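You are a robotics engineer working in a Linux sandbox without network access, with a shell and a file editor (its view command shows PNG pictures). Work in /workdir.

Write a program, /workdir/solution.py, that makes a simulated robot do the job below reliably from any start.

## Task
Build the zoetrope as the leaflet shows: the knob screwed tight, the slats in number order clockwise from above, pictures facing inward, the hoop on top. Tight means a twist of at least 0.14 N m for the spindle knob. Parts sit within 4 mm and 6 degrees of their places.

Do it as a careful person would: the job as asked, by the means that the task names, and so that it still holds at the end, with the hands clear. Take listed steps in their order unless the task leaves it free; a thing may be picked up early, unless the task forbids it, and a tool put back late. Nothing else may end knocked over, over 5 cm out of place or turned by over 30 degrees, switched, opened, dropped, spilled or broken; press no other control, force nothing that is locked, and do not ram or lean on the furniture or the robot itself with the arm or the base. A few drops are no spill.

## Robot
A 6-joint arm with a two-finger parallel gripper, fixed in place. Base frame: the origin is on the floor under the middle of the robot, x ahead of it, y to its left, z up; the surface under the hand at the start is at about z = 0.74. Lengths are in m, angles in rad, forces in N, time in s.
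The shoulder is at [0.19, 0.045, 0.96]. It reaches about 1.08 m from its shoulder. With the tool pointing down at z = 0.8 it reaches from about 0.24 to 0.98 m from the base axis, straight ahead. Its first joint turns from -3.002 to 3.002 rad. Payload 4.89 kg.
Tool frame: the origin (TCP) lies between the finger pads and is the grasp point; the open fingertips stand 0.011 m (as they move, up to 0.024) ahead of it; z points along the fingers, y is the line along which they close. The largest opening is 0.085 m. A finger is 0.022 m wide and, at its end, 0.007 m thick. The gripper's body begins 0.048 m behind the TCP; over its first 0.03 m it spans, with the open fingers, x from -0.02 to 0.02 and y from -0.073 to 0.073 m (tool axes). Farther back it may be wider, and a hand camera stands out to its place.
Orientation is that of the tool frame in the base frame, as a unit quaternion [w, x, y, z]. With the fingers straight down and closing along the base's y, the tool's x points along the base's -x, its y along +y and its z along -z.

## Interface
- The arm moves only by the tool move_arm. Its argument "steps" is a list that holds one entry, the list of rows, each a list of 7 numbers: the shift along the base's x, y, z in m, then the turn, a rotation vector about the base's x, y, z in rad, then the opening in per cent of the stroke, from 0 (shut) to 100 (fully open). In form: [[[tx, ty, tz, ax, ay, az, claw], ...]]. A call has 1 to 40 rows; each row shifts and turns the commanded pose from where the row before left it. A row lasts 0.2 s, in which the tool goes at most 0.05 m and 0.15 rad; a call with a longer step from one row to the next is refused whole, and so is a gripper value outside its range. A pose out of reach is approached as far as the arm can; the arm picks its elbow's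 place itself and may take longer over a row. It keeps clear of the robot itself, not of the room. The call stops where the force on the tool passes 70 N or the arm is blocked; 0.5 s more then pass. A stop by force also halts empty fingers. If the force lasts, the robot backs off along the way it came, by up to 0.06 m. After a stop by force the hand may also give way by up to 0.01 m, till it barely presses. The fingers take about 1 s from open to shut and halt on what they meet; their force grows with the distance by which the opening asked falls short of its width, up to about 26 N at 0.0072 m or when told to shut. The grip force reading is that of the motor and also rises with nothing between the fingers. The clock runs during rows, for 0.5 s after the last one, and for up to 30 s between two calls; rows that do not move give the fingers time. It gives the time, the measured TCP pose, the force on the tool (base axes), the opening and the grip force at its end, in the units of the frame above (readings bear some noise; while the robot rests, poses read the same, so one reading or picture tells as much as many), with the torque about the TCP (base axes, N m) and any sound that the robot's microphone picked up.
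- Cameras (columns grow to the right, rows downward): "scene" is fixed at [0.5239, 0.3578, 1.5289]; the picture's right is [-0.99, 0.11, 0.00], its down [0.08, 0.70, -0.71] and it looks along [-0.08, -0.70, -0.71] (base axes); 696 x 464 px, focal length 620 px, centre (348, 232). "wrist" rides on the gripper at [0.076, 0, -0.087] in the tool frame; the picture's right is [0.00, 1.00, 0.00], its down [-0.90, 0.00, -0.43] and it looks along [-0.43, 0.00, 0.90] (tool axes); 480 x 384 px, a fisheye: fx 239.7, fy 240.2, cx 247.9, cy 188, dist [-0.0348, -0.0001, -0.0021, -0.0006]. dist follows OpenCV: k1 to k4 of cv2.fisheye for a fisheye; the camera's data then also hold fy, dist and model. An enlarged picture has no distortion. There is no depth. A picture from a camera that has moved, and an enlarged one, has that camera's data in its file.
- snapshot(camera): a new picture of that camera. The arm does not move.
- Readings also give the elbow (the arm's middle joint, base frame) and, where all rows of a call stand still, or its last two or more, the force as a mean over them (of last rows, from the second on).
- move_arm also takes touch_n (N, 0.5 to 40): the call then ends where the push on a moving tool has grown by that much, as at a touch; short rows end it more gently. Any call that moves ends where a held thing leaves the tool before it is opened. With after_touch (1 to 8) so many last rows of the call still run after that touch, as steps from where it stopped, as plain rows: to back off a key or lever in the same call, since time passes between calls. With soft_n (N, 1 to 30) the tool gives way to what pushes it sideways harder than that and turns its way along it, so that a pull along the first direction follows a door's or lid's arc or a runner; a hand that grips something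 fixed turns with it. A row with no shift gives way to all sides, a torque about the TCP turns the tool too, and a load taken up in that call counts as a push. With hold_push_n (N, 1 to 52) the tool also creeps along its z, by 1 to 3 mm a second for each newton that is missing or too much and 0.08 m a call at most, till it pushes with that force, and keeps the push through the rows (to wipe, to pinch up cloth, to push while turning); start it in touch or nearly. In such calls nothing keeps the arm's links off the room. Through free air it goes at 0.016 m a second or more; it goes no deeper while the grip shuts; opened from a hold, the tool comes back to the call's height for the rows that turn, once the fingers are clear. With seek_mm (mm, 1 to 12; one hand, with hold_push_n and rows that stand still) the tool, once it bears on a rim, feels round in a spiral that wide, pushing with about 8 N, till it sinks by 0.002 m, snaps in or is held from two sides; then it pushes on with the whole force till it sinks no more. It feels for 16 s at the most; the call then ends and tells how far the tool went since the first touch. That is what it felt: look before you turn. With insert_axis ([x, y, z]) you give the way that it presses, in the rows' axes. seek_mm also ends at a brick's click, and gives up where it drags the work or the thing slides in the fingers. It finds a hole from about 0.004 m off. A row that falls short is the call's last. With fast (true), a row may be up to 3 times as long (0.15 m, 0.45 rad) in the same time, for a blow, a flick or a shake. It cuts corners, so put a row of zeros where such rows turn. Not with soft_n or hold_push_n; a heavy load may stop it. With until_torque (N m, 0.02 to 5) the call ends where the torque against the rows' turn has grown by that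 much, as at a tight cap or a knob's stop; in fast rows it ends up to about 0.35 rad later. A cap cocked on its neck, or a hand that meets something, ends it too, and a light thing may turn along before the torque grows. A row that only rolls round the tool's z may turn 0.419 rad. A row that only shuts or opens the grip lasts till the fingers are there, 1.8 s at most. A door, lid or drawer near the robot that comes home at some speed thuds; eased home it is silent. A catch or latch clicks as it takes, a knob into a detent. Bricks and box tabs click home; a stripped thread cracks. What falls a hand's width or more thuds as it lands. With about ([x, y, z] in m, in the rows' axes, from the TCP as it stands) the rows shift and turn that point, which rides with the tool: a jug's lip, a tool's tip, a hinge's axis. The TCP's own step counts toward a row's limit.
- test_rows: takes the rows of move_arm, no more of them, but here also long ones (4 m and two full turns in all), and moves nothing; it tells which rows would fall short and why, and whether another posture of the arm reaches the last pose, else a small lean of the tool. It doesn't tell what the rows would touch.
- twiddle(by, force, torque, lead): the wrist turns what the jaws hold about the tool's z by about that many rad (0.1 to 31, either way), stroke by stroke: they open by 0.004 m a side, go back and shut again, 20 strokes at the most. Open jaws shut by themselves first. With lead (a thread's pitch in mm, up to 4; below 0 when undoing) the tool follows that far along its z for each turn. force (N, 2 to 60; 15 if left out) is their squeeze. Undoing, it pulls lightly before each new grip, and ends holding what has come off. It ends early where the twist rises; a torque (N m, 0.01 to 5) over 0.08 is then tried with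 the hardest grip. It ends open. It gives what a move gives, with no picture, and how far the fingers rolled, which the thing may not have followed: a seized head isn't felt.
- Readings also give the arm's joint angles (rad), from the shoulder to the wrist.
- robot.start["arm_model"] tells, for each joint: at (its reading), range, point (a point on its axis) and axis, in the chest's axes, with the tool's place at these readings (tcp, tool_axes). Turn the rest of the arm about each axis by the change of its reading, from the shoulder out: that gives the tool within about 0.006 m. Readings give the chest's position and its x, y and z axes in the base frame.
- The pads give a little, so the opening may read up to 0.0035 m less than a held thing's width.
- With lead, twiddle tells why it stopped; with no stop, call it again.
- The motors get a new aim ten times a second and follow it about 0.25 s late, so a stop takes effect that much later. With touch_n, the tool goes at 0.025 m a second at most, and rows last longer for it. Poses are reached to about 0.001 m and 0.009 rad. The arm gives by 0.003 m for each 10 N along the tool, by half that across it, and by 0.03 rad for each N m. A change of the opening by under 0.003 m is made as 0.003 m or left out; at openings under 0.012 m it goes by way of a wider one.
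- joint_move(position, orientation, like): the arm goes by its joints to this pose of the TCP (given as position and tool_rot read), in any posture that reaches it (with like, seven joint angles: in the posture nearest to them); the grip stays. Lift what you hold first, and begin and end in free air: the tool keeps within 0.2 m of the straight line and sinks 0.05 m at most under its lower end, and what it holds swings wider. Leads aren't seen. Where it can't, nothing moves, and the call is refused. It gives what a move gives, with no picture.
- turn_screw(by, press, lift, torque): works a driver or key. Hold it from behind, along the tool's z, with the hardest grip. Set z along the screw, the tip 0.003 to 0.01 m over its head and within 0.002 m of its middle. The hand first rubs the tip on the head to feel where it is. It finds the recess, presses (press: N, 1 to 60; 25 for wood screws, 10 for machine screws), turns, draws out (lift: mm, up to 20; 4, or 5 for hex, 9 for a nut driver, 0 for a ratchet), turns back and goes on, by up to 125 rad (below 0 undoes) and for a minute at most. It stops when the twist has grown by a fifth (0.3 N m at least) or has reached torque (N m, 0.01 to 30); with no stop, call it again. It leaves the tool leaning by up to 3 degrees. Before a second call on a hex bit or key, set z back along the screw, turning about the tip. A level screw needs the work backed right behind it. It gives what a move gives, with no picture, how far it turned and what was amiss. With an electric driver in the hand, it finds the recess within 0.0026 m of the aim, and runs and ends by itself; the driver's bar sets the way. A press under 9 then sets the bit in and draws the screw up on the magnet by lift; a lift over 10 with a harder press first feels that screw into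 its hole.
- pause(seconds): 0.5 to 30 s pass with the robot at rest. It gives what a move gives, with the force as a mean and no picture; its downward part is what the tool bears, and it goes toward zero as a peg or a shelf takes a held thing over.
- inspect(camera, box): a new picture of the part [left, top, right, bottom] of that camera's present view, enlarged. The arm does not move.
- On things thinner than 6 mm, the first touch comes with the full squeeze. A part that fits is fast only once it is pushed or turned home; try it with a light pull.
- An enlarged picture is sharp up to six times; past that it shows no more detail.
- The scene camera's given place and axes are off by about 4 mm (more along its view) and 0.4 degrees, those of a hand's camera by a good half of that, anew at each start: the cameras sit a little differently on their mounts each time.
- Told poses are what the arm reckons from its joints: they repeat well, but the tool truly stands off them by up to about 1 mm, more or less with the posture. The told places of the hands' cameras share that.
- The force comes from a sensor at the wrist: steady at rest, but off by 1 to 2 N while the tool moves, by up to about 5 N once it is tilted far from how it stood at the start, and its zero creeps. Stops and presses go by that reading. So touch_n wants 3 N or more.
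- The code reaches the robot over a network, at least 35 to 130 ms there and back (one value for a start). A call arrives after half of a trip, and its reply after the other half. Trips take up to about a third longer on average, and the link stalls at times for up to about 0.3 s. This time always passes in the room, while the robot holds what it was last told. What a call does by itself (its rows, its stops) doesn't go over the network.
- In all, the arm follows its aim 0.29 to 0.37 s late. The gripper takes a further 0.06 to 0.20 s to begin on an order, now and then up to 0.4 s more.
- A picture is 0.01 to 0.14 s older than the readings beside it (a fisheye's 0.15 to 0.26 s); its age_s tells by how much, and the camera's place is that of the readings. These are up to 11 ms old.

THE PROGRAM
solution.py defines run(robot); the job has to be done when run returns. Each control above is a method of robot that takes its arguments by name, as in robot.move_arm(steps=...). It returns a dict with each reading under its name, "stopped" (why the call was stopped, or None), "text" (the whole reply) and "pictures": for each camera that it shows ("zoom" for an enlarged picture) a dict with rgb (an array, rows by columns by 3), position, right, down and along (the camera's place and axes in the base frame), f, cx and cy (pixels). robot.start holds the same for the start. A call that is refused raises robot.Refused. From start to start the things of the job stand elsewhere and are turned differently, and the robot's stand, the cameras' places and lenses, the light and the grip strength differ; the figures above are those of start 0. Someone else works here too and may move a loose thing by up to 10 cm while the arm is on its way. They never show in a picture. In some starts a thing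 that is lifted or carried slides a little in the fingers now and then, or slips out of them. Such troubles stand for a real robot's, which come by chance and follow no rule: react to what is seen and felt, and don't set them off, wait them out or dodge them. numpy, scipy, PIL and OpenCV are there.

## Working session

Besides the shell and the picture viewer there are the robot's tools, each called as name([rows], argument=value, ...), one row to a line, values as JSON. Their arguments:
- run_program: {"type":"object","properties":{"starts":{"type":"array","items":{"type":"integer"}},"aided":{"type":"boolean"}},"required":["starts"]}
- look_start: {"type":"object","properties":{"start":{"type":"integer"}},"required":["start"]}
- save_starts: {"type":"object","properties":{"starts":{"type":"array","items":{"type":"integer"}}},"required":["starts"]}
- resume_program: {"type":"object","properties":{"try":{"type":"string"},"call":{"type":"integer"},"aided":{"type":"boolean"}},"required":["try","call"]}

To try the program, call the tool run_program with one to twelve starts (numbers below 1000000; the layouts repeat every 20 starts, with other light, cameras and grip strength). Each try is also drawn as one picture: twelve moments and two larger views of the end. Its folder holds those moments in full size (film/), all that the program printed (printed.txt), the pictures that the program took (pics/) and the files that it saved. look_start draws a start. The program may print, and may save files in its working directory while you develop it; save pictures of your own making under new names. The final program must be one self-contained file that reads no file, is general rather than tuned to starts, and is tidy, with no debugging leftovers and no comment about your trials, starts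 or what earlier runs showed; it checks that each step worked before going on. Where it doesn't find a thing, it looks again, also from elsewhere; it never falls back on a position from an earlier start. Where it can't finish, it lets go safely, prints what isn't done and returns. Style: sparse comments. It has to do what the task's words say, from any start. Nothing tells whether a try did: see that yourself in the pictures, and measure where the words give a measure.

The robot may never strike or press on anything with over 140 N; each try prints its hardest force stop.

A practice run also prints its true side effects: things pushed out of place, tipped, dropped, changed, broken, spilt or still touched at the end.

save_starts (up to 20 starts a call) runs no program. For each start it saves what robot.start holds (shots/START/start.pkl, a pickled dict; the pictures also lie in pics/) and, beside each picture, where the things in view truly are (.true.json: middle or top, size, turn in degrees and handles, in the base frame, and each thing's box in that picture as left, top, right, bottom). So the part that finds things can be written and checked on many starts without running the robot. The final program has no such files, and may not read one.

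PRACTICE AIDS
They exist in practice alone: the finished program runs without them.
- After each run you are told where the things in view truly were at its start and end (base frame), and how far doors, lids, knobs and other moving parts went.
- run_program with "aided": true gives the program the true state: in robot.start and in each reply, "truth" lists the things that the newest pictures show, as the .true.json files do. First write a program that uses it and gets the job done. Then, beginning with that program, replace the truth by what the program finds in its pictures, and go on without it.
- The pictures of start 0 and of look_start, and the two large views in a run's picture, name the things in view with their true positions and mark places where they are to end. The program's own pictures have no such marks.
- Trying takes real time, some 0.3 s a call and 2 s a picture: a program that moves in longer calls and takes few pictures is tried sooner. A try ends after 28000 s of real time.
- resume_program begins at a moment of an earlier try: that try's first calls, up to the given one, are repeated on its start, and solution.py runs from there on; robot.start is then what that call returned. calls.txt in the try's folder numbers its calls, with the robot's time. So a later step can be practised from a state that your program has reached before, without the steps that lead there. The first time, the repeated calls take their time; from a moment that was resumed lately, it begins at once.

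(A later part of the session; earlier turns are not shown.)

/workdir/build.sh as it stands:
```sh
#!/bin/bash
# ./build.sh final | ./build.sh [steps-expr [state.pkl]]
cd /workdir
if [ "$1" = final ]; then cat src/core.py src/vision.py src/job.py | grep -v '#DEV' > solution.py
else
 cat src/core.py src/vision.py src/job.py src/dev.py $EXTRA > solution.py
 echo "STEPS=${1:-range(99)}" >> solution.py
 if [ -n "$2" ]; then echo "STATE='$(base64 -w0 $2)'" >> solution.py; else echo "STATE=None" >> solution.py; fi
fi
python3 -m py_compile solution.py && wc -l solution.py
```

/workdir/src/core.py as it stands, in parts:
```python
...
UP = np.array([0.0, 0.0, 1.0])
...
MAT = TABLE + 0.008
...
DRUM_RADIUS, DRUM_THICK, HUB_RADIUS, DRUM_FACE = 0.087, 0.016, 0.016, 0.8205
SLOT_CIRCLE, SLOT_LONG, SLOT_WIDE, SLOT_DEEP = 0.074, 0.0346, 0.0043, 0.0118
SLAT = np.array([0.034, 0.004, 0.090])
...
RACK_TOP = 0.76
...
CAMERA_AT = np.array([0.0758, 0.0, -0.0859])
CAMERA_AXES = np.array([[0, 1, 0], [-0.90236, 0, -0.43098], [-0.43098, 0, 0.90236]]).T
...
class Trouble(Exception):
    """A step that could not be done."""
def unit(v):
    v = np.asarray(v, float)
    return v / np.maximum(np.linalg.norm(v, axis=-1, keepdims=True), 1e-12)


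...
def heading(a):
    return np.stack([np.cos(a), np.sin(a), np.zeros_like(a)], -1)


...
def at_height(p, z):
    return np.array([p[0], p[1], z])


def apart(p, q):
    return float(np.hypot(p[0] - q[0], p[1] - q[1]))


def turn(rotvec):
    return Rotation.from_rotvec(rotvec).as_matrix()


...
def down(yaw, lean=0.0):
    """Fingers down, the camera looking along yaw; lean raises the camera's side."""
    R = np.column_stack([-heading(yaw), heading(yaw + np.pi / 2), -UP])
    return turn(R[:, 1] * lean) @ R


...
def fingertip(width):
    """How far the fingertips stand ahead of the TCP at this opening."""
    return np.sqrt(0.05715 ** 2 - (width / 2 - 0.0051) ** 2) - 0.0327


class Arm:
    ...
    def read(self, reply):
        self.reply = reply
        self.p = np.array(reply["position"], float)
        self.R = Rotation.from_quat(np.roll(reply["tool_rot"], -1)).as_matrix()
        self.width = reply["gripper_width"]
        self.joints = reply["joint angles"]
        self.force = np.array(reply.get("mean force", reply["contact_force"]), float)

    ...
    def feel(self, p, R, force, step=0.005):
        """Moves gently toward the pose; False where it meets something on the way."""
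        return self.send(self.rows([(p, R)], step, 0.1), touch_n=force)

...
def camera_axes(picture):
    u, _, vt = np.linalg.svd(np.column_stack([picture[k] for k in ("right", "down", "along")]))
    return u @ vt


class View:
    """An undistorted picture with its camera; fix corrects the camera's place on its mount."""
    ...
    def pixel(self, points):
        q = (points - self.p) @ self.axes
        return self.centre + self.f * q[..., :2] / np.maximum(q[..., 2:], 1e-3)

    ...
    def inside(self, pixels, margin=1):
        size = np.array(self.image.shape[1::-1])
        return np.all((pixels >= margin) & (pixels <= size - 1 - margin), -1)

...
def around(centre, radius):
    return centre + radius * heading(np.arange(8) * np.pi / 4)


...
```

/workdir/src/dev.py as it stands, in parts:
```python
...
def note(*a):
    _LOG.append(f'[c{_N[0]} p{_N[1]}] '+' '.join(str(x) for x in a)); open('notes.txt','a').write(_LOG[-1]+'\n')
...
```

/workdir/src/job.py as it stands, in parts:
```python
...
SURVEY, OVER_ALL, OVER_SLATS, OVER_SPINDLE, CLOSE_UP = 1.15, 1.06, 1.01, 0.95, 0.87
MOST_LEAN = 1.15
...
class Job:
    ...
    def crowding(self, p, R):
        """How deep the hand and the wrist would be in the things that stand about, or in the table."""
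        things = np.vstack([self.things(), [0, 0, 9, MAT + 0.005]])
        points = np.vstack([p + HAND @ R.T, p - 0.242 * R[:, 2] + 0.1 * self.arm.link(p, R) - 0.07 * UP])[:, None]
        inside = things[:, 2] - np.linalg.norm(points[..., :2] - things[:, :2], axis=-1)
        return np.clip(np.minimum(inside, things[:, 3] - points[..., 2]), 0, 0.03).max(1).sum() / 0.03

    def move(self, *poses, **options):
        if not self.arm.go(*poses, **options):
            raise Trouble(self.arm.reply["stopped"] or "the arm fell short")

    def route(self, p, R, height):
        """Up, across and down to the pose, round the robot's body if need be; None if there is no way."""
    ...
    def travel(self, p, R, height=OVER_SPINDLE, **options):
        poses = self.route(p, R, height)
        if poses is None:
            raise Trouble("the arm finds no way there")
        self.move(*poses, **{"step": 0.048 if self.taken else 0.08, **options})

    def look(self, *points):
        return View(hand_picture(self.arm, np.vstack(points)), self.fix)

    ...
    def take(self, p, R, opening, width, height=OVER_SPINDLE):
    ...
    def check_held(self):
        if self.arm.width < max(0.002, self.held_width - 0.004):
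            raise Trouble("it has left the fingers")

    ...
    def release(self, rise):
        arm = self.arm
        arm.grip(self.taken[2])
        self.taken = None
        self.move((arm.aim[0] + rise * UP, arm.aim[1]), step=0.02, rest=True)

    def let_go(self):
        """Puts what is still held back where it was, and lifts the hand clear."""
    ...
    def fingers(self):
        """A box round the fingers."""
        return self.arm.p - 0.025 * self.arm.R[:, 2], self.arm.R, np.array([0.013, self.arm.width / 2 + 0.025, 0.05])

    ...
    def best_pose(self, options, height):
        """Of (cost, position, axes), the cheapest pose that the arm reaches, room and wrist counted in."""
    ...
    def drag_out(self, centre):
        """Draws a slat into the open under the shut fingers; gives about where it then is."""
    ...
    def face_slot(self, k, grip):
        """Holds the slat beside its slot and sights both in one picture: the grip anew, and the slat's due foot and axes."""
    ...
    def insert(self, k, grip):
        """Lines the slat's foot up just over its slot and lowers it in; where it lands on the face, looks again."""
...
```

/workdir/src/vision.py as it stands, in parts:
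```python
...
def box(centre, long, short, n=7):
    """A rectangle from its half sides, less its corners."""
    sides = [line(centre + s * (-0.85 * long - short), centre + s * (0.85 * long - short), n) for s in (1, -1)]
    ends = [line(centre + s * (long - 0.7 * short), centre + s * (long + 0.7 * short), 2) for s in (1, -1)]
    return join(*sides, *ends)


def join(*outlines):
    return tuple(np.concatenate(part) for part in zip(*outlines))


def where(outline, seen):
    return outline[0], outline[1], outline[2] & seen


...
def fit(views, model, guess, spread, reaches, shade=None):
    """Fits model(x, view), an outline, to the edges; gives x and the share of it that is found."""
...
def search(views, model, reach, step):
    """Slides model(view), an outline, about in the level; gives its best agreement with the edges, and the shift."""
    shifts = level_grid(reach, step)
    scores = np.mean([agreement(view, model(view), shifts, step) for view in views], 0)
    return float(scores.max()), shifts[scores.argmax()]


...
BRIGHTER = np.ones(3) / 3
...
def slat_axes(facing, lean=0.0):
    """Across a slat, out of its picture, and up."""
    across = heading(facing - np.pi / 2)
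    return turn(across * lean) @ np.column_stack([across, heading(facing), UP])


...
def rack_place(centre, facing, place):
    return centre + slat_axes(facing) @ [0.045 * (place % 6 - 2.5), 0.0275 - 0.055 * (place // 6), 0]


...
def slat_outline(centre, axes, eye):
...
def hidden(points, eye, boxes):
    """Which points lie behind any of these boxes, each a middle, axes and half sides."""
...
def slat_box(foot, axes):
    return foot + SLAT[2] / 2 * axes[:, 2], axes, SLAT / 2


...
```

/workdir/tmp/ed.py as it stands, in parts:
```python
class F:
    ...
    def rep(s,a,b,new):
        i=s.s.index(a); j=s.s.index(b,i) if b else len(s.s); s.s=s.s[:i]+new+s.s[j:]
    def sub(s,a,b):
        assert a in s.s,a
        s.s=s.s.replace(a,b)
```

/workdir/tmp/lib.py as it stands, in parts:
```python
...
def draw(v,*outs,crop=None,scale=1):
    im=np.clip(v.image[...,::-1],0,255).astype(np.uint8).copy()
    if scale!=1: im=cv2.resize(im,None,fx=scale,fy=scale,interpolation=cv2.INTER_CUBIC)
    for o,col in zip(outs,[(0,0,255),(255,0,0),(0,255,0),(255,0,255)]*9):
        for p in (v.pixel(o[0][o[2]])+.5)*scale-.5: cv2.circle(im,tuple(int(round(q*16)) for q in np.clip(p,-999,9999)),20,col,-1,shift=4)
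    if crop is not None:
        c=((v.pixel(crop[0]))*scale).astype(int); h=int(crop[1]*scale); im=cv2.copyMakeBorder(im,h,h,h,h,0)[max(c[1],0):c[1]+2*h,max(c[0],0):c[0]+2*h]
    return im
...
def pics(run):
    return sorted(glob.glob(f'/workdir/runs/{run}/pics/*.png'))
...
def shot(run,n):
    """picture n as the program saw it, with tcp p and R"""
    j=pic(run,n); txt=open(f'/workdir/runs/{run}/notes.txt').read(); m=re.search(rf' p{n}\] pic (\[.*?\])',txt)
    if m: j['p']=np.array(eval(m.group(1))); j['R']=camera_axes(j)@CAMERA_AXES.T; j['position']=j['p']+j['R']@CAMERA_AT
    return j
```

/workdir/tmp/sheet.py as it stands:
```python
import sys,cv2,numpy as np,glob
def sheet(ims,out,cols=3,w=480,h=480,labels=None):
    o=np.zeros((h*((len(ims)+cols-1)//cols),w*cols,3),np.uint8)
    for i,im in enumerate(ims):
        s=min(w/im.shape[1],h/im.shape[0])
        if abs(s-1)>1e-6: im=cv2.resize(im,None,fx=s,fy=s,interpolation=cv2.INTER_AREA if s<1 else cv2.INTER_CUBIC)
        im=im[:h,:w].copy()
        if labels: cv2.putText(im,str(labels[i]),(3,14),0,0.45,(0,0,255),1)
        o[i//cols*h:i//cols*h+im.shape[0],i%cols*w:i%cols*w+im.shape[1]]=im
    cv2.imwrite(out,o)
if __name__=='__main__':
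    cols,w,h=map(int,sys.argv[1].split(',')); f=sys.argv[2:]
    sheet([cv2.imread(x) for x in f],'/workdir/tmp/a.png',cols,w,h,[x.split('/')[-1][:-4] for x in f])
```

```bash
cd /workdir; nproc; cat tmp/lib.py; cat src/x_drop.py; ls runs | tail -8
```

```text
2
import sys,pickle,glob,time,json
sys.path.insert(0,'/workdir/tmp')
from sheet import sheet
import os
note=print
for f in ('core','vision','job'):
    if os.path.exists(f'/workdir/src/{f}.py'): exec(compile(open(f'/workdir/src/{f}.py').read(),f'/workdir/src/{f}.py','exec'))
np.set_printoptions(suppress=True,linewidth=170,precision=4)
def logs(pat='011'):
    for f in sorted(glob.glob(f'/workdir/runs/{pat}_start*/log.pkl')):
        yield int(f.split('start')[1].split('/')[0]),pickle.load(open(f,'rb'))
def draw(v,*outs,crop=None,scale=1):
    im=np.clip(v.image[...,::-1],0,255).astype(np.uint8).copy()
    if scale!=1: im=cv2.resize(im,None,fx=scale,fy=scale,interpolation=cv2.INTER_CUBIC)
    for o,col in zip(outs,[(0,0,255),(255,0,0),(0,255,0),(255,0,255)]*9):
        for p in (v.pixel(o[0][o[2]])+.5)*scale-.5: cv2.circle(im,tuple(int(round(q*16)) for q in np.clip(p,-999,9999)),20,col,-1,shift=4)
    if crop is not None:
        c=((v.pixel(crop[0]))*scale).astype(int); h=int(crop[1]*scale); im=cv2.copyMakeBorder(im,h,h,h,h,0)[max(c[1],0):c[1]+2*h,max(c[0],0):c[0]+2*h]
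    return im
import PIL.Image
def pics(run):
    return sorted(glob.glob(f'/workdir/runs/{run}/pics/*.png'))
def pic(run,n):
    f=[f for f in pics(run) if not os.path.basename(f).startswith('000')][n-1]; j=json.load(open(f[:-4]+'.json')); j['rgb']=np.array(PIL.Image.open(f).convert('RGB')); return j
def state(run,i): return pickle.load(open(f'/workdir/runs/{run}/state{i}.pkl','rb'))
import re
def shot(run,n):
    """picture n as the program saw it, with tcp p and R"""
    j=pic(run,n); txt=open(f'/workdir/runs/{run}/notes.txt').read(); m=re.search(rf' p{n}\] pic (\[.*?\])',txt)
    if m: j['p']=np.array(eval(m.group(1))); j['R']=camera_axes(j)@CAMERA_AXES.T; j['position']=j['p']+j['R']@CAMERA_AT
    return j
# dev: drop some slats on their way, take pictures
import pickle
DROPS={1:.35,3:.6,5:.8,6:1.1,8:.15,10:1.3}
_set=Job.set_slat; _DATA=[]
def _drop(self,k,s):
    arm=self.arm; grip=self.take_slat(k); a=self.yaw-k*np.pi/6
    if s>1:
        self.bring_slat(grip,a); self.move(self.slat_pose(grip,a,0.01 if s<1.2 else -0.002,0.02 if s<1.2 else 0.006)); arm.grip(0.02)
    else:
        go=arm.go
        def cut(*poses,**o):
            rows=arm.rows(poses,0.048,0.36); n=max(1,int(s*len(rows)))
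            for r in rows[n-1:]: r[6]=24.
            arm.claw=24.; arm.send(rows[:n+3],fast=True); return True
        arm.go=cut; self.bring_slat(grip,a); del arm.go
    self.taken=None; self.lost=arm.p; arm.go((at_height(arm.p,max(arm.p[2],0.97)),arm.R))
def set_slat(self,k):
    if k not in DROPS: return _set(self,k)
    _drop(self,k,DROPS.pop(k)); self.places.pop(k); self.standing.add(k)
    c=at_height(self.lost,0.76); self.arm.claw=100.
    for h,r in((1.1,0.2),):
        self.overlook(c,r,h); T=self.robot.snapshot(camera='wrist').get('truth'); _DATA.append(dict(k=k,lost=c,n=_N[1]-1,truth=T,drum=self.drum,yaw=self.yaw,standing=set(self.standing),places=dict(self.places),rack=self.rack))
    pickle.dump(_DATA,open('log.pkl','wb'))
    self.standing.discard(k); GONE.add(k)
GONE=set()
def set_slats(self,count):
    if not self.places and not self.standing: self.read_rack()
    if self.unsure or count==12: self.count_slats()
    k=count-1
    if k not in self.standing and k not in GONE: set_slat(self,k)
Job.set_slats=set_slats
019_start42
020_start41
020_start43
020_start49
021_start43
022_start43
023_start43
024_start49
```

```bash
cd /workdir && grep -n "slat 1[012] " runs/020_start43/notes.txt | cut -c1-140; grep -v '] pic' runs/023_start43/notes.txt | cut -c1-130 | tail -32; ls runs/023_start43
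```

```text
159:[c302 p55] == slat 10 352
161:[c305 p56] slat 10 [ 0.1554 -0.8875  0.748 ] 1.0 0.87 [ 0.4 -0.3]
176:[c328 p58] == slat 11 383
178:[c331 p59] slat 11 [ 0.2118 -0.7531  0.748 ] 1.0 0.87 [ 0.1 -0. ]
182:[c348 p61] == slat 12 404
198:[c354 p63] slat 12 [ 0.3152 -0.7285  0.748 ] 1.0 0.9 [ 0.7 -0.3]
[c0 p0] == the full round of slats 432
[c3 p1] slots [-0.27  0.5  -0.26  0.69  0.72 -0.22  0.6   0.06 -0.28 -0.27 -0.26  0.58]
[c3 p1] count [1 0 1 0 0 1 0 1 1 1 1 0] -0.004
[c9 p3] loose [ 0.1681 -0.6464  0.7498] [ 0.017 -1.     0.012] 0.87
[c10 p3] pose -0.03 lean -0.6 crowd 0.0 [ 0.144 -0.622  0.774]
[c14 p3] grip 0.0339 [0.9 0.5 1.1] [ 1.7 -0.5  1.8]
[c16 p3] pose 0.01 lean 0.97 crowd 0.0 [ 0.534 -0.291  0.827]
[c22 p5] set down [ 0.3  0.8 -0.1] [-0.3  2.8  0.2] 0.0339
[c30 p7] loose [ 0.4883 -0.2591  0.7751] [ 0.131 -0.664  0.736] 0.2
[c39 p10] loose [ 0.4697 -0.2555  0.7494] [-0.027 -1.    -0.011] 0.79
[c40 p10] pose -0.08 lean -0.6 crowd 0.0 [ 0.44  -0.239  0.774]
[c44 p10] grip 0.0 [ 0.3 -0.2  0.2] [1.5 0.1 1.5]
calls.txt
film
film.png
grip4.pkl
notes.txt
pics
printed.txt
solution.py
state21.pkl
```

```bash
cd /workdir && cat > tmp/t60.py <<'E'
from lib import *
import json
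run='020_start43'
st=pickle.load(open('tmp/s43.pkl','rb')); print(st['rack'],st['places'],st['standing'],st['strays'] if 'strays' in st else None)
v=View(shot(run,63),st['fix']); c,f=st['rack']
def slots(c,f,z,L,W): 
    A=slat_axes(f); return join(*[box(at_height(rack_place(c,f,i),z),L/2*A[:,0],W/2*A[:,1]) for i in range(12)])
x,share=fit([v],lambda x,_:slots(x[:3],x[3],x[2],x[4],x[5]),[*c[:2],.76,f,.036,.005],[.003,.003,.003,.02,.002,.001],(6,4,3,2,2),None)
print(x,share,c,f)
cv2.imwrite('tmp/a.png',np.hstack([draw(v,scale=2),draw(v,slots(x[:3],x[3],x[2],x[4],x[5]),scale=2)])[200:800])
E
python3 tmp/t60.py
```

```text
(array([ 0.2155, -0.7884,  0.748 ]), np.float64(2.357598441402373)) {np.int64(11): np.int64(11)} {0, 2, 4, 7, 9} {1: array([ 0.167, -0.645,  0.75 ]), 3: array([ 0.261, -0.613,  0.748]), 5: array([ 0.215, -0.541,  0.746]), 6: array([ 0.243, -0.491,  0.742]), 8: array([ 0.068, -0.739,  0.762]), 10: array([ 0.3142, -0.4676,  0.76  ])}
[ 0.2159 -0.7879  0.7605  2.3833  0.0354  0.0002] 0.5462962962962963 [ 0.2155 -0.7884  0.748 ] 2.357598441402373
```

View /workdir/tmp/a.png

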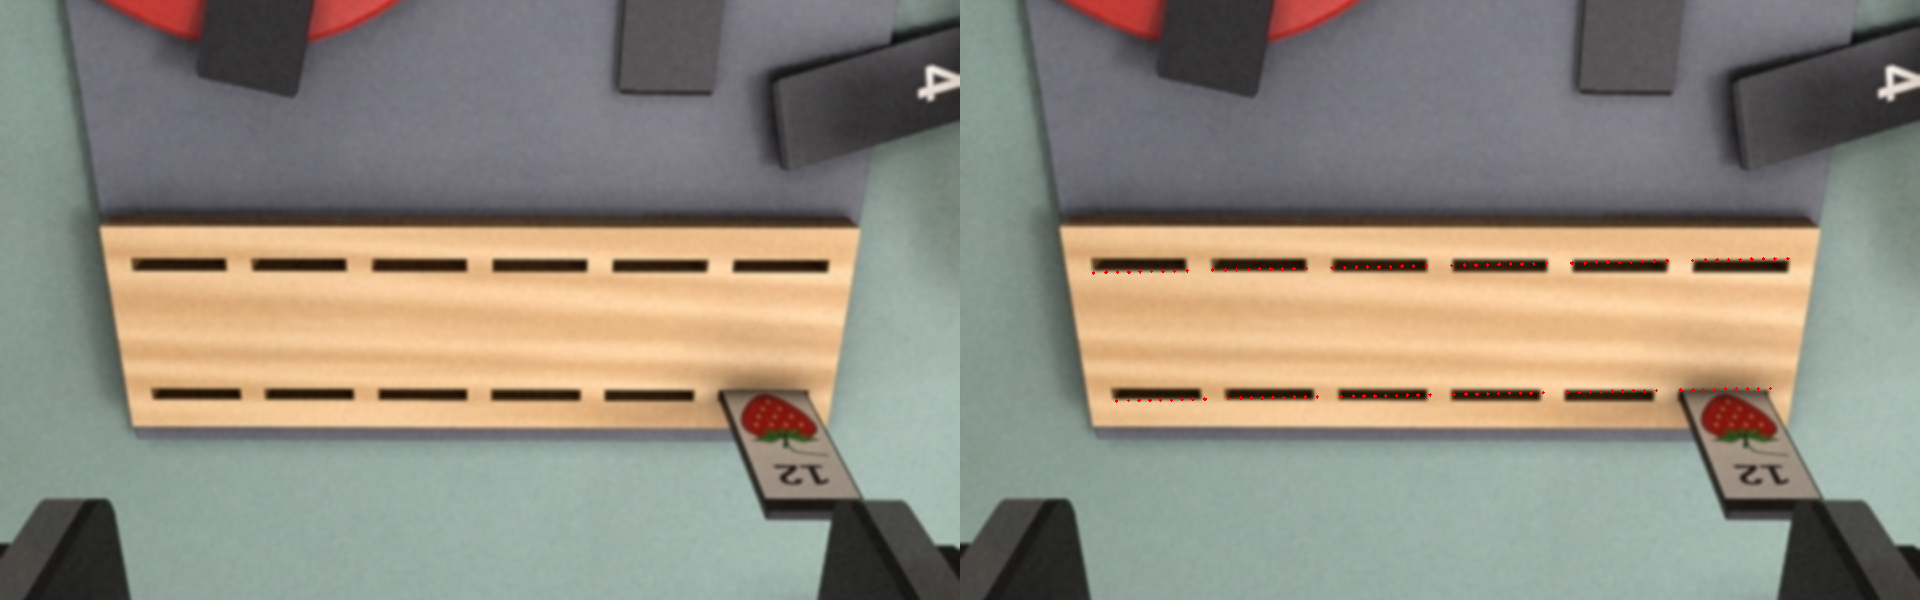

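```bash
cd /workdir && cat > tmp/t60.py <<'E'
from lib import *
run='020_start43'
st=pickle.load(open('tmp/s43.pkl','rb'))
for n in (63,59):
  v=View(shot(run,n),st['fix']); c,f=st['rack']
  def slots(c,f,z,L,W): 
    A=slat_axes(f); return join(*[box(at_height(rack_place(c,f,i),z),L/2*A[:,0],W/2*A[:,1]) for i in range(11)])
  x,share=fit([v],lambda x,_:slots(x[:3],x[3],x[2],x[4],x[5]),[*c[:2],.76,f,.036,.005],[.003,.003,.003,.02,.002,.001],(6,4,3,2,2),BRIGHTER)
  print(x,share,c,f)
  x,share=fit([v],lambda x,_:slots(x[:3],x[3],x[2],x[4],-x[5]),[*c[:2],.76,f,.036,.005],[.003,.003,.003,.02,.002,.001],(6,4,3,2,2),BRIGHTER)
  print(x,share,c,f)
E
python3 tmp/t60.py; grep -l "30, *15" tmp/*.py
```

```text
[ 0.2153 -0.7879  0.7615  2.3586  0.0354  0.005 ] 1.0 [ 0.2155 -0.7884  0.748 ] 2.357598441402373
[ 0.2153 -0.7879  0.7615  2.3586  0.0354 -0.005 ] 1.0 [ 0.2155 -0.7884  0.748 ] 2.357598441402373
[ 0.215  -0.7878  0.7616  2.3587  0.0355  0.005 ] 0.9646464646464646 [ 0.2155 -0.7884  0.748 ] 2.357598441402373
[ 0.215  -0.7878  0.7616  2.3587  0.0355 -0.0049] 0.9646464646464646 [ 0.2155 -0.7884  0.748 ] 2.357598441402373
tmp/d8.py
```

```bash
cd /workdir && cat tmp/d8.py; cat tmp/ed.py; cat src/x.py
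```

```text
from lib import *
import lib
st=pickle.load(open('tmp/s43.pkl','rb'))
def shot2(run,n):
    f=[f for f in pics(run) if not os.path.basename(f).startswith('000')][n]; j=json.load(open(f[:-4]+'.json')); j['rgb']=np.array(PIL.Image.open(f).convert('RGB'))
    m=re.search(rf' p{n}\] pic (\[.*?\])',open(f'/workdir/runs/{run}/notes.txt').read())
    j['p']=np.array(eval(m.group(1))); j['R']=camera_axes(j)@CAMERA_AXES.T; j['position']=j['p']+j['R']@CAMERA_AT; return j
grip,p,R=pickle.load(open('runs/023_start43/grip4.pkl','rb')); ims=[]
for n in (4,5):
    j=shot2('023_start43',n); v=View(j,st['fix']); foot,axes=j['p']+j['R']@grip[0],j['R']@grip[1]
    c=foot+.045*axes[:,2]
    x,sh=fit([v],lambda x,_:slat_outline(c+axes@x[:3],axes@turn(x[3:]),v.p),np.zeros(6),[.001,.002,.002,.1,.01,.01],(30,15,6,3,2),BRIGHTER)
    ax=axes@turn(x[3:]); print(np.round(axes[:,2],3),np.round(x*1e3,1),sh,np.round(ax[:,2],3),np.round(axes[:,1],2),(c+axes@x[:3]-.045*ax[:,2]))
    ims.append(draw(v,slat_outline(c,axes,v.p),slat_outline(c+axes@x[:3],ax,v.p)))
sheet(ims,'tmp/a.png',2)
class F:
    def __init__(s,name): s.P=f'/workdir/src/{name}.py'; s.s=open(s.P).read()
    def __enter__(s): return s
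    def __exit__(s,t,*a):
        if t is None: open(s.P,'w').write(s.s)
    def rep(s,a,b,new):
        i=s.s.index(a); j=s.s.index(b,i) if b else len(s.s); s.s=s.s[:i]+new+s.s[j:]
    def sub(s,a,b):
        assert a in s.s,a
        s.s=s.s.replace(a,b)
RACKS={0: (0.25, -0.684, 2.478), 1: (0.249, -0.687, 2.251), 2: (0.205, -0.722, 2.321), 3: (0.215, -0.788, 2.356), 4: (0.174, -0.822, 2.356), 5: (0.112, -0.752, 2.478), 6: (0.244, -0.698, 2.339), 7: (0.191, -0.758, 2.321), 8: (0.181, -0.691, 2.321), 9: (0.098, -0.761, 2.409), 10: (0.222, -0.798, 2.374), 11: (0.763, -0.447, 3.124), 12: (0.185, -0.838, 2.409), 13: (0.253, -0.686, 2.374), 14: (0.134, -0.733, 2.478), 15: (0.11, -0.766, 2.443), 16: (0.147, -0.709, 2.426), 17: (0.133, -0.719, 2.269), 18: (0.215, -0.717, 2.356), 19: (0.25, -0.681, 2.374)}

def run(robot):
    job=Job(robot); arm=job.arm; arm.go((np.array([.3,-.5,1.01]),down(-1.0)))
    for s,(x,y,a) in RACKS.items():
        txt=''
        for lean in (0.97,-0.7):
            for i in (0,2,5,6,8,11):
                way=a+np.pi*(i>=6); R=down(way+(0 if lean>0 else np.pi),lean)
                if R[:,2]@heading(way)>0: R=down(way+(np.pi if lean>0 else 0),lean)
                p=rack_place(np.array([x,y,MAT]),a,i)+.07*UP-.024*R[:,2]
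                txt+='r' if abs(arm.wrist(p,R))>WRIST_RANGE else '+' if arm.reaches((at_height(p,1.0),R),(p,R)) else '.'
            txt+=' '
        print(s,txt)
```

```bash
cd /workdir
cat > tmp/e.py <<'E'
import sys; sys.path.insert(0,'/workdir/tmp')
from ed import F
with F('core') as f:
    f.sub("RACK_TOP = 0.76\n","RACK_TOP, RACK_SLOT = 0.761, (0.0354, 0.005)\n")
with F('vision') as f:
    f.sub('''def numeral(number):''','''def fit_free_places(view, centre, facing, places, boxes):
    """The middle of the rack's top and its facing, from the slots that the boxes do not hide, and the share found."""
    def slots(x):
        long, short = (slat_axes(x[3])[:, :2] * RACK_SLOT / 2).T
        return join(*[box(rack_place(x[:3], x[3], place), long, short) for place in places])

    guess = np.array([*centre[:2], RACK_TOP, facing])
    points = slots(guess)[0]
    seen = ~hidden(points, view.p, boxes) & view.inside(view.pixel(points))
    guess[:3] += search([view], lambda _: where(slots(guess), seen), 0.003, 0.0005)[1]
    x, share = fit([view], lambda x, _: where(slots(x), seen), guess, [0.002, 0.002, 0.0005, 0.005], (5, 3, 2), BRIGHTER)
    return x[:3], x[3], share * max(1, 0.3 * len(seen) / max(seen.sum(), 12))


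def numeral(number):''')
with F('job') as f:
    f.rep("    def fallen_grasps(","    def drag_out(",'''    def parkings(self, grip):
        """Poses that stand the held slat in a free place of the rack, the hand coming from outside."""
        for place, back in product(self.free_places(), (0, np.pi)):
            R = slat_axes(self.rack[1] + back) @ grip[1].T
            p = rack_place(*self.rack, place) - R @ grip[0]
            outward = heading(self.rack[1] + np.pi * (place // 6))
            if R[:, 2] @ outward < 0.1 and -R[2, 2] > np.cos(MOST_LEAN) and self.crowding(p, R) < 1.2:
                yield 0, p, R

    def can_park(self, grip):
        return grip[0] @ grip[1][:, 2] < -0.04 and any(self.route(p, R, OVER_SLATS) for _, p, R in self.parkings(grip))

    def fallen_grasps(self, foot, axes, i):
        """Poses with room that take a fallen slat along its axis i; cheap ones let the hand park it."""
        under = -np.sign(axes[2, 1 - i]) * axes[:, 1 - i]
        for flip, slant in product((0, np.pi), np.arange(-23, 24) / 10):
            R = axes @ down(flip + (1 - i) * np.pi / 2, slant)
            corner = fingertip(SLAT[i]) * R[:, 2] + 0.011 * np.sign(under @ R[:, 0]) * R[:, 0]
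            for along in 0.015 * np.arange(5, 0, -1):
                p = foot + along * axes[:, 2] + (SLAT[1 - i] / 2 + 0.001) * under - corner
                ahead = (foot + SLAT[2] / 2 * axes[:, 2] - p) @ R[:, 2]
                if min(under @ R[:, 2] + 0.1, ahead, -R[2, 2] - np.cos(MOST_LEAN)) > 0 and self.crowding(p, R) < 0.3:
                    parks = self.can_park(((foot - p) @ R, R.T @ axes))
                    yield 0.5 * (R[2, 2] - along / 0.075) + 0.3 * abs(slant) * parks + 3 * (not parks), p, R
                    break

    def face_place(self, place, grip):
        """Holds the slat over a free place and sights both in one picture: the grip anew, and the slat's due foot and axes."""
        def held(x):
            return arm.p + arm.R @ (x[:3] + turn(x[3:]) @ grip[0]), arm.R @ turn(x[3:]) @ grip[1]

        arm, top = self.arm, at_height(rack_place(*self.rack, place), RACK_TOP)
        back = np.pi * (arm.R @ grip[1][:, 1] @ heading(self.rack[1]) < 0)
        R = slat_axes(self.rack[1] + back) @ grip[1].T
        self.move((top + 0.02 * UP - R @ grip[0], R), step=0.02, rest=True)
        self.check_held()
        view = self.look(around(top, 0.06), around(top + 0.09 * UP, 0.02))
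        x, share = fit([view], lambda x, _: slat_outline(*slat_box(*held(x))[:2], view.p), np.zeros(6),
                       [0.002, 0.0005, 0.002, 0.01, 0.1, 0.01], (30, 15, 6, 3, 2), BRIGHTER)
        foot, axes = held(x)
        boxes = [slat_box(rack_place(*self.rack, i), slat_axes(self.rack[1])) for i in self.places.values()]
        centre, facing, found = fit_free_places(view, *self.rack, self.free_places(), boxes + [slat_box(foot, axes), self.fingers()])
        note('place', place, np.round(x * 1e3, 1), round(share, 2), np.round((centre - at_height(self.rack[0], RACK_TOP)) * 1e3, 1), round(facing - self.rack[1], 3), round(found, 2))  #DEV
        if min(share, found) < 0.45:
            raise Trouble("its place in the rack is not clear")
        self.rack = at_height(centre, MAT), facing
        return ((foot - arm.p) @ arm.R, arm.R.T @ axes), rack_place(centre, facing, place) - SLOT_DEEP * UP, slat_axes(facing + back)

    def park(self, k, grip):
        """Stands the held slat in the rack; gives its foot and axes."""
        p, R = self.best_pose(list(self.parkings(grip)), OVER_SLATS)
        place = min(range(12), key=lambda i: apart(rack_place(*self.rack, i), p + R @ grip[0]))
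        self.travel(p + 0.035 * UP, R, OVER_SLATS)
        foot, axes = self.insert(grip, partial(self.face_place, place))
        self.release(0.06)
        self.strays[k] = foot
        return at_height(foot, MAT), axes

    def lay_down(self, grip):
        """Lays the held slat on the drum floor's former place, its foot away from the robot."""
        options = []
        for facing, lean in product(np.arange(24) * np.pi / 12, (np.pi / 2, -np.pi / 2)):
            axes = slat_axes(facing, lean)
            R = axes @ grip[1].T
            if -R[2, 2] > np.cos(MOST_LEAN):
                options.append((axes[:, 2] @ unit(self.spare * [1, 1, 0]), self.spare + 0.003 * UP - SLAT[2] / 2 * axes[:, 2] - R @ grip[0], R))
        p, R = self.best_pose(options, OVER_SLATS)
        self.travel(p + 0.012 * UP, R, OVER_SLATS)
        self.check_held()
        self.arm.feel(p, R, 4, 0.003)
        self.release(0.05)

''')
    f.rep("            try:\n                p, R = self.take(*self.best_pose(grasps","        raise Trouble(\"it cannot be stood up\")",'''            p, R = self.best_pose(grasps, OVER_SPINDLE)
            parks = self.can_park(((foot - p) @ R, R.T @ axes))
            if not parks and apart(self.strays[k], self.spare) < 0.02:
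                raise Trouble("there is no place for it within reach")
            try:
                p, R = self.take(p, R, SLAT[i] + 0.007, SLAT[i])
            except Trouble:
                self.let_go()
                barred = True
                continue
            if apart(p, self.drum) < 0.18 and foot[2] < DRUM_FACE - 0.01:
                self.move((p + 0.025 * UP + 0.04 * unit((p - self.drum) * [1, 1, 0]), R), step=0.015)
            grip = (foot - p) @ R * [1, 0, 1], R.T @ axes
            if parks:
                return self.park(k, grip)
            self.lay_down(grip)
            self.strays[k] = self.spare
''')
    f.sub('''    def insert(self, k, grip):
        """Lines the slat's foot up just over its slot and lowers it in; where it lands on the face, looks again."""''','''    def insert(self, grip, sight):
        """Lines the slat's foot up just over the slot that sight(grip) finds and lowers it in; where it lands beside, looks again."""''')
    f.sub("self.face_slot(k, grip)\n            over","sight(grip)\n            over")
    f.sub("            if short < 0.004:\n                return\n","            if short < 0.004:\n                return slot, upright\n")
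    f.sub("self.insert(k, grip)","self.insert(grip, partial(self.face_slot, k))")
    f.sub('''    def station(self):''','''    def free_places(self):
        return [place for place in range(12) if place not in self.places.values()]

    def station(self):''')
E
python3 tmp/e.py; echo LIMIT=170 > src/x.py; EXTRA=src/x.py ./build.sh '[21,22]' tmp/s43.pkl
```

```text
1721 solution.py
```

resume_program(try="020_start43", call=373, aided=true)

```text
start 43: the program ran to its end; ended at 570 s after 170 calls; force stops 0; side effects: zoe slat is still touched; picture: runs/025_start43/film.png
truly, at the start (base frame, m): wooden column middle [0.549, -0.418, 0.763], turned -37.0 degrees; brass collar middle [0.678, -0.276, 0.752], turned 135.0 degrees; ball bearing middle [0.695, -0.341, 0.752], turned 174.0 degrees; drum floor middle [0.512, -0.278, 0.762], turned -133.0 degrees; brass collar middle [0.273, -0.45, 0.744], turned -80.0 degrees; picture slat middle [0.25, -0.791, 0.793], turned -135.0 degrees; picture slat middle [0.243, -0.721, 0.793], turned -135.0 degrees; picture slat middle [0.187, -0.855, 0.793], turned -135.0 degrees; picture slat middle [0.116, -0.848, 0.793], turned -135.0 degrees; picture slat middle [0.18, -0.784, 0.793], turned -135.0 degrees; picture slat middle [0.219, -0.823, 0.793], turned -135.0 degrees; picture slat middle [0.275, -0.689, 0.793], turned -135.0 degrees; picture slat middle [0.282, -0.76, 0.793], turned -135.0 degrees; picture slat middle [0.148, -0.816, 0.793], turned -135.0 degrees; picture slat middle [0.155, -0.887, 0.793], turned -135.0 degrees; picture slat middle [0.212, -0.753, 0.793], turned -135.0 degrees
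truly, at the end (base frame, m): wooden column middle [0.368, -0.517, 0.773], turned -56.0 degrees; brass collar middle [0.678, -0.276, 0.752], turned 135.0 degrees; drum floor middle [0.367, -0.517, 0.819], turned 46.0 degrees; picture slat middle [0.386, -0.445, 0.854], turned -14.0 degrees; picture slat middle [0.126, -0.601, 0.769], turned -137.0 degrees; picture slat middle [0.439, -0.497, 0.854], turned -74.0 degrees; picture slat middle [0.257, -0.619, 0.749], turned 149.0 degrees; picture slat middle [0.42, -0.569, 0.854], turned -134.0 degrees; picture slat middle [0.216, -0.542, 0.746], turned -163.0 degrees; picture slat middle [0.243, -0.491, 0.742], turned 46.0 degrees; picture slat middle [0.314, -0.571, 0.854], turned 136.0 degrees; picture slat middle [0.069, -0.739, 0.762], turned -146.0 degrees; picture slat middle [0.297, -0.499, 0.854], turned 76.0 degrees; picture slat middle [0.314, -0.465, 0.854], turned 46.0 degrees; picture slat middle [0.348, -0.446, 0.854], turned 16.0 degrees; top hoop middle [0.023, -0.705, 0.755], turned 97.0 degrees
Trouble with the full round of slats: its place in the rack is not clear
Trouble with the full round of slats: its place in the rack is not clear
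limit
```

```bash
cd /workdir && grep -v '] pic' runs/025_start43/notes.txt | cut -c1-130; ls runs/025_start43/pics | grep png
```

```text
[c0 p0] == the full round of slats 432
[c3 p1] slots [-0.27  0.47 -0.24  0.68  0.73 -0.22  0.61  0.08 -0.3  -0.32 -0.24  0.6 ]
[c3 p1] count [1 0 1 0 0 1 0 1 1 1 1 0] -0.004
[c9 p3] loose [ 0.168  -0.6464  0.75  ] [ 0.015 -1.     0.018] 0.88
[c19 p3] pose -0.52 lean -0.57 crowd 0.0 [ 0.145 -0.623  0.772]
[c24 p3] grip 0.0339 [0.7 0.1 0.6] [ 1.7 -0.2  1.6]
[c35 p3] pose 0.23 lean 1.0 crowd 0.0 [ 0.1   -0.833  0.826]
[c39 p4] place 0 [-3.5 -0.7  0.4 -3.3 39.3 -0.8] 0.76 [-1.4 -0.6  0. ] -0.0 0.33
[c39 p4] TROUBLE its place in the rack is not clear
[c44 p4] == the full round of slats 468
[c47 p5] slots [-0.27  0.47 -0.24  0.65  0.72 -0.24  0.59  0.09 -0.28 -0.3  -0.23  0.55]
[c47 p5] count [1 0 1 0 0 1 0 1 1 1 1 0] 0.0
[c53 p7] loose [ 0.0795 -0.8258  0.7918] [-0.22   0.792 -0.569] 0.04
[c61 p8] ASTRAY [2.5 0.3 0.4] {'fast': True}
[c66 p10] loose [ 0.1686 -0.6466  0.7505] [ 0.009 -1.     0.024] 0.87
[c76 p10] pose -0.52 lean -0.57 crowd 0.0 [ 0.145 -0.623  0.772]
[c81 p10] grip 0.0339 [ 0.1 -0.1  0.4] [ 1.5 -0.5  3.2]
[c92 p10] pose 0.23 lean 0.99 crowd 0.0 [ 0.1   -0.832  0.826]
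[c96 p11] place 0 [  4.3   2.6  -5.2 -27.1 -70.9  -6.6] 0.13 [-0.   0.6 -0. ] -0.001 0.67
[c96 p11] TROUBLE its place in the rack is not clear
[c101 p11] == the full round of slats 518
[c104 p12] slots [-0.27  0.45 -0.25  0.66  0.71 -0.24  0.59  0.12 -0.26 -0.28 -0.25  0.56]
[c104 p12] count [1 0 1 0 0 1 0 1 1 1 1 0] 0.0
[c110 p14] loose [ 0.099  -0.8197  0.7612] [0.005 1.    0.001] 0.03
[c128 p19] loose [ 0.1264 -0.6013  0.7497] [ 0.012 -1.     0.015] 0.75
[c165 p19] pose 2.09 lean 0.03 crowd 0.0 [ 0.099 -0.572  0.771]
[c169 p19] grip 0.0339 [ 0.7 -1.6  0.6] [1.  0.7 1.9]
415_zoom.png
418_zoom.png
421_zoom.png
424_zoom.png
455_zoom.png
463_zoom.png
466_zoom.png
469_zoom.png
476_zoom.png
480_zoom.png
483_zoom.png
514_zoom.png
522_zoom.png
525_zoom.png
528_zoom.png
534_zoom.png
538_zoom.png
541_zoom.png
544_zoom.png
547_zoom.png
```

```bash
cd /workdir && cat > tmp/t61.py <<'E'
from lib import *
st=pickle.load(open('tmp/s43.pkl','rb'))
def shot2(run,n):
    f=[f for f in pics(run) if not os.path.basename(f).startswith('000')][n]; j=json.load(open(f[:-4]+'.json')); j['rgb']=np.array(PIL.Image.open(f).convert('RGB'))
    m=re.search(rf' p{n}\] pic (\[.*?\])',open(f'/workdir/runs/{run}/notes.txt').read())
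    j['p']=np.array(eval(m.group(1))); j['R']=camera_axes(j)@CAMERA_AXES.T; j['position']=j['p']+j['R']@CAMERA_AT; return j
ims=[]
for n in (4,11):
    j=shot2('025_start43',n); v=View(j,st['fix']); c,f=st['rack']
    long, short = (slat_axes(f)[:, :2] * RACK_SLOT / 2).T
    o=join(*[box(rack_place(at_height(c,RACK_TOP),f,i),long,short) for i in range(12)])
    foot=rack_place(at_height(c,RACK_TOP+.02),f,0)
    ims.append(draw(v,o,slat_outline(foot+.045*UP,slat_axes(f),v.p),scale=2))
cv2.imwrite('tmp/a.png',np.hstack(ims))
E
python3 tmp/t61.py
```

```text
(no output)
```

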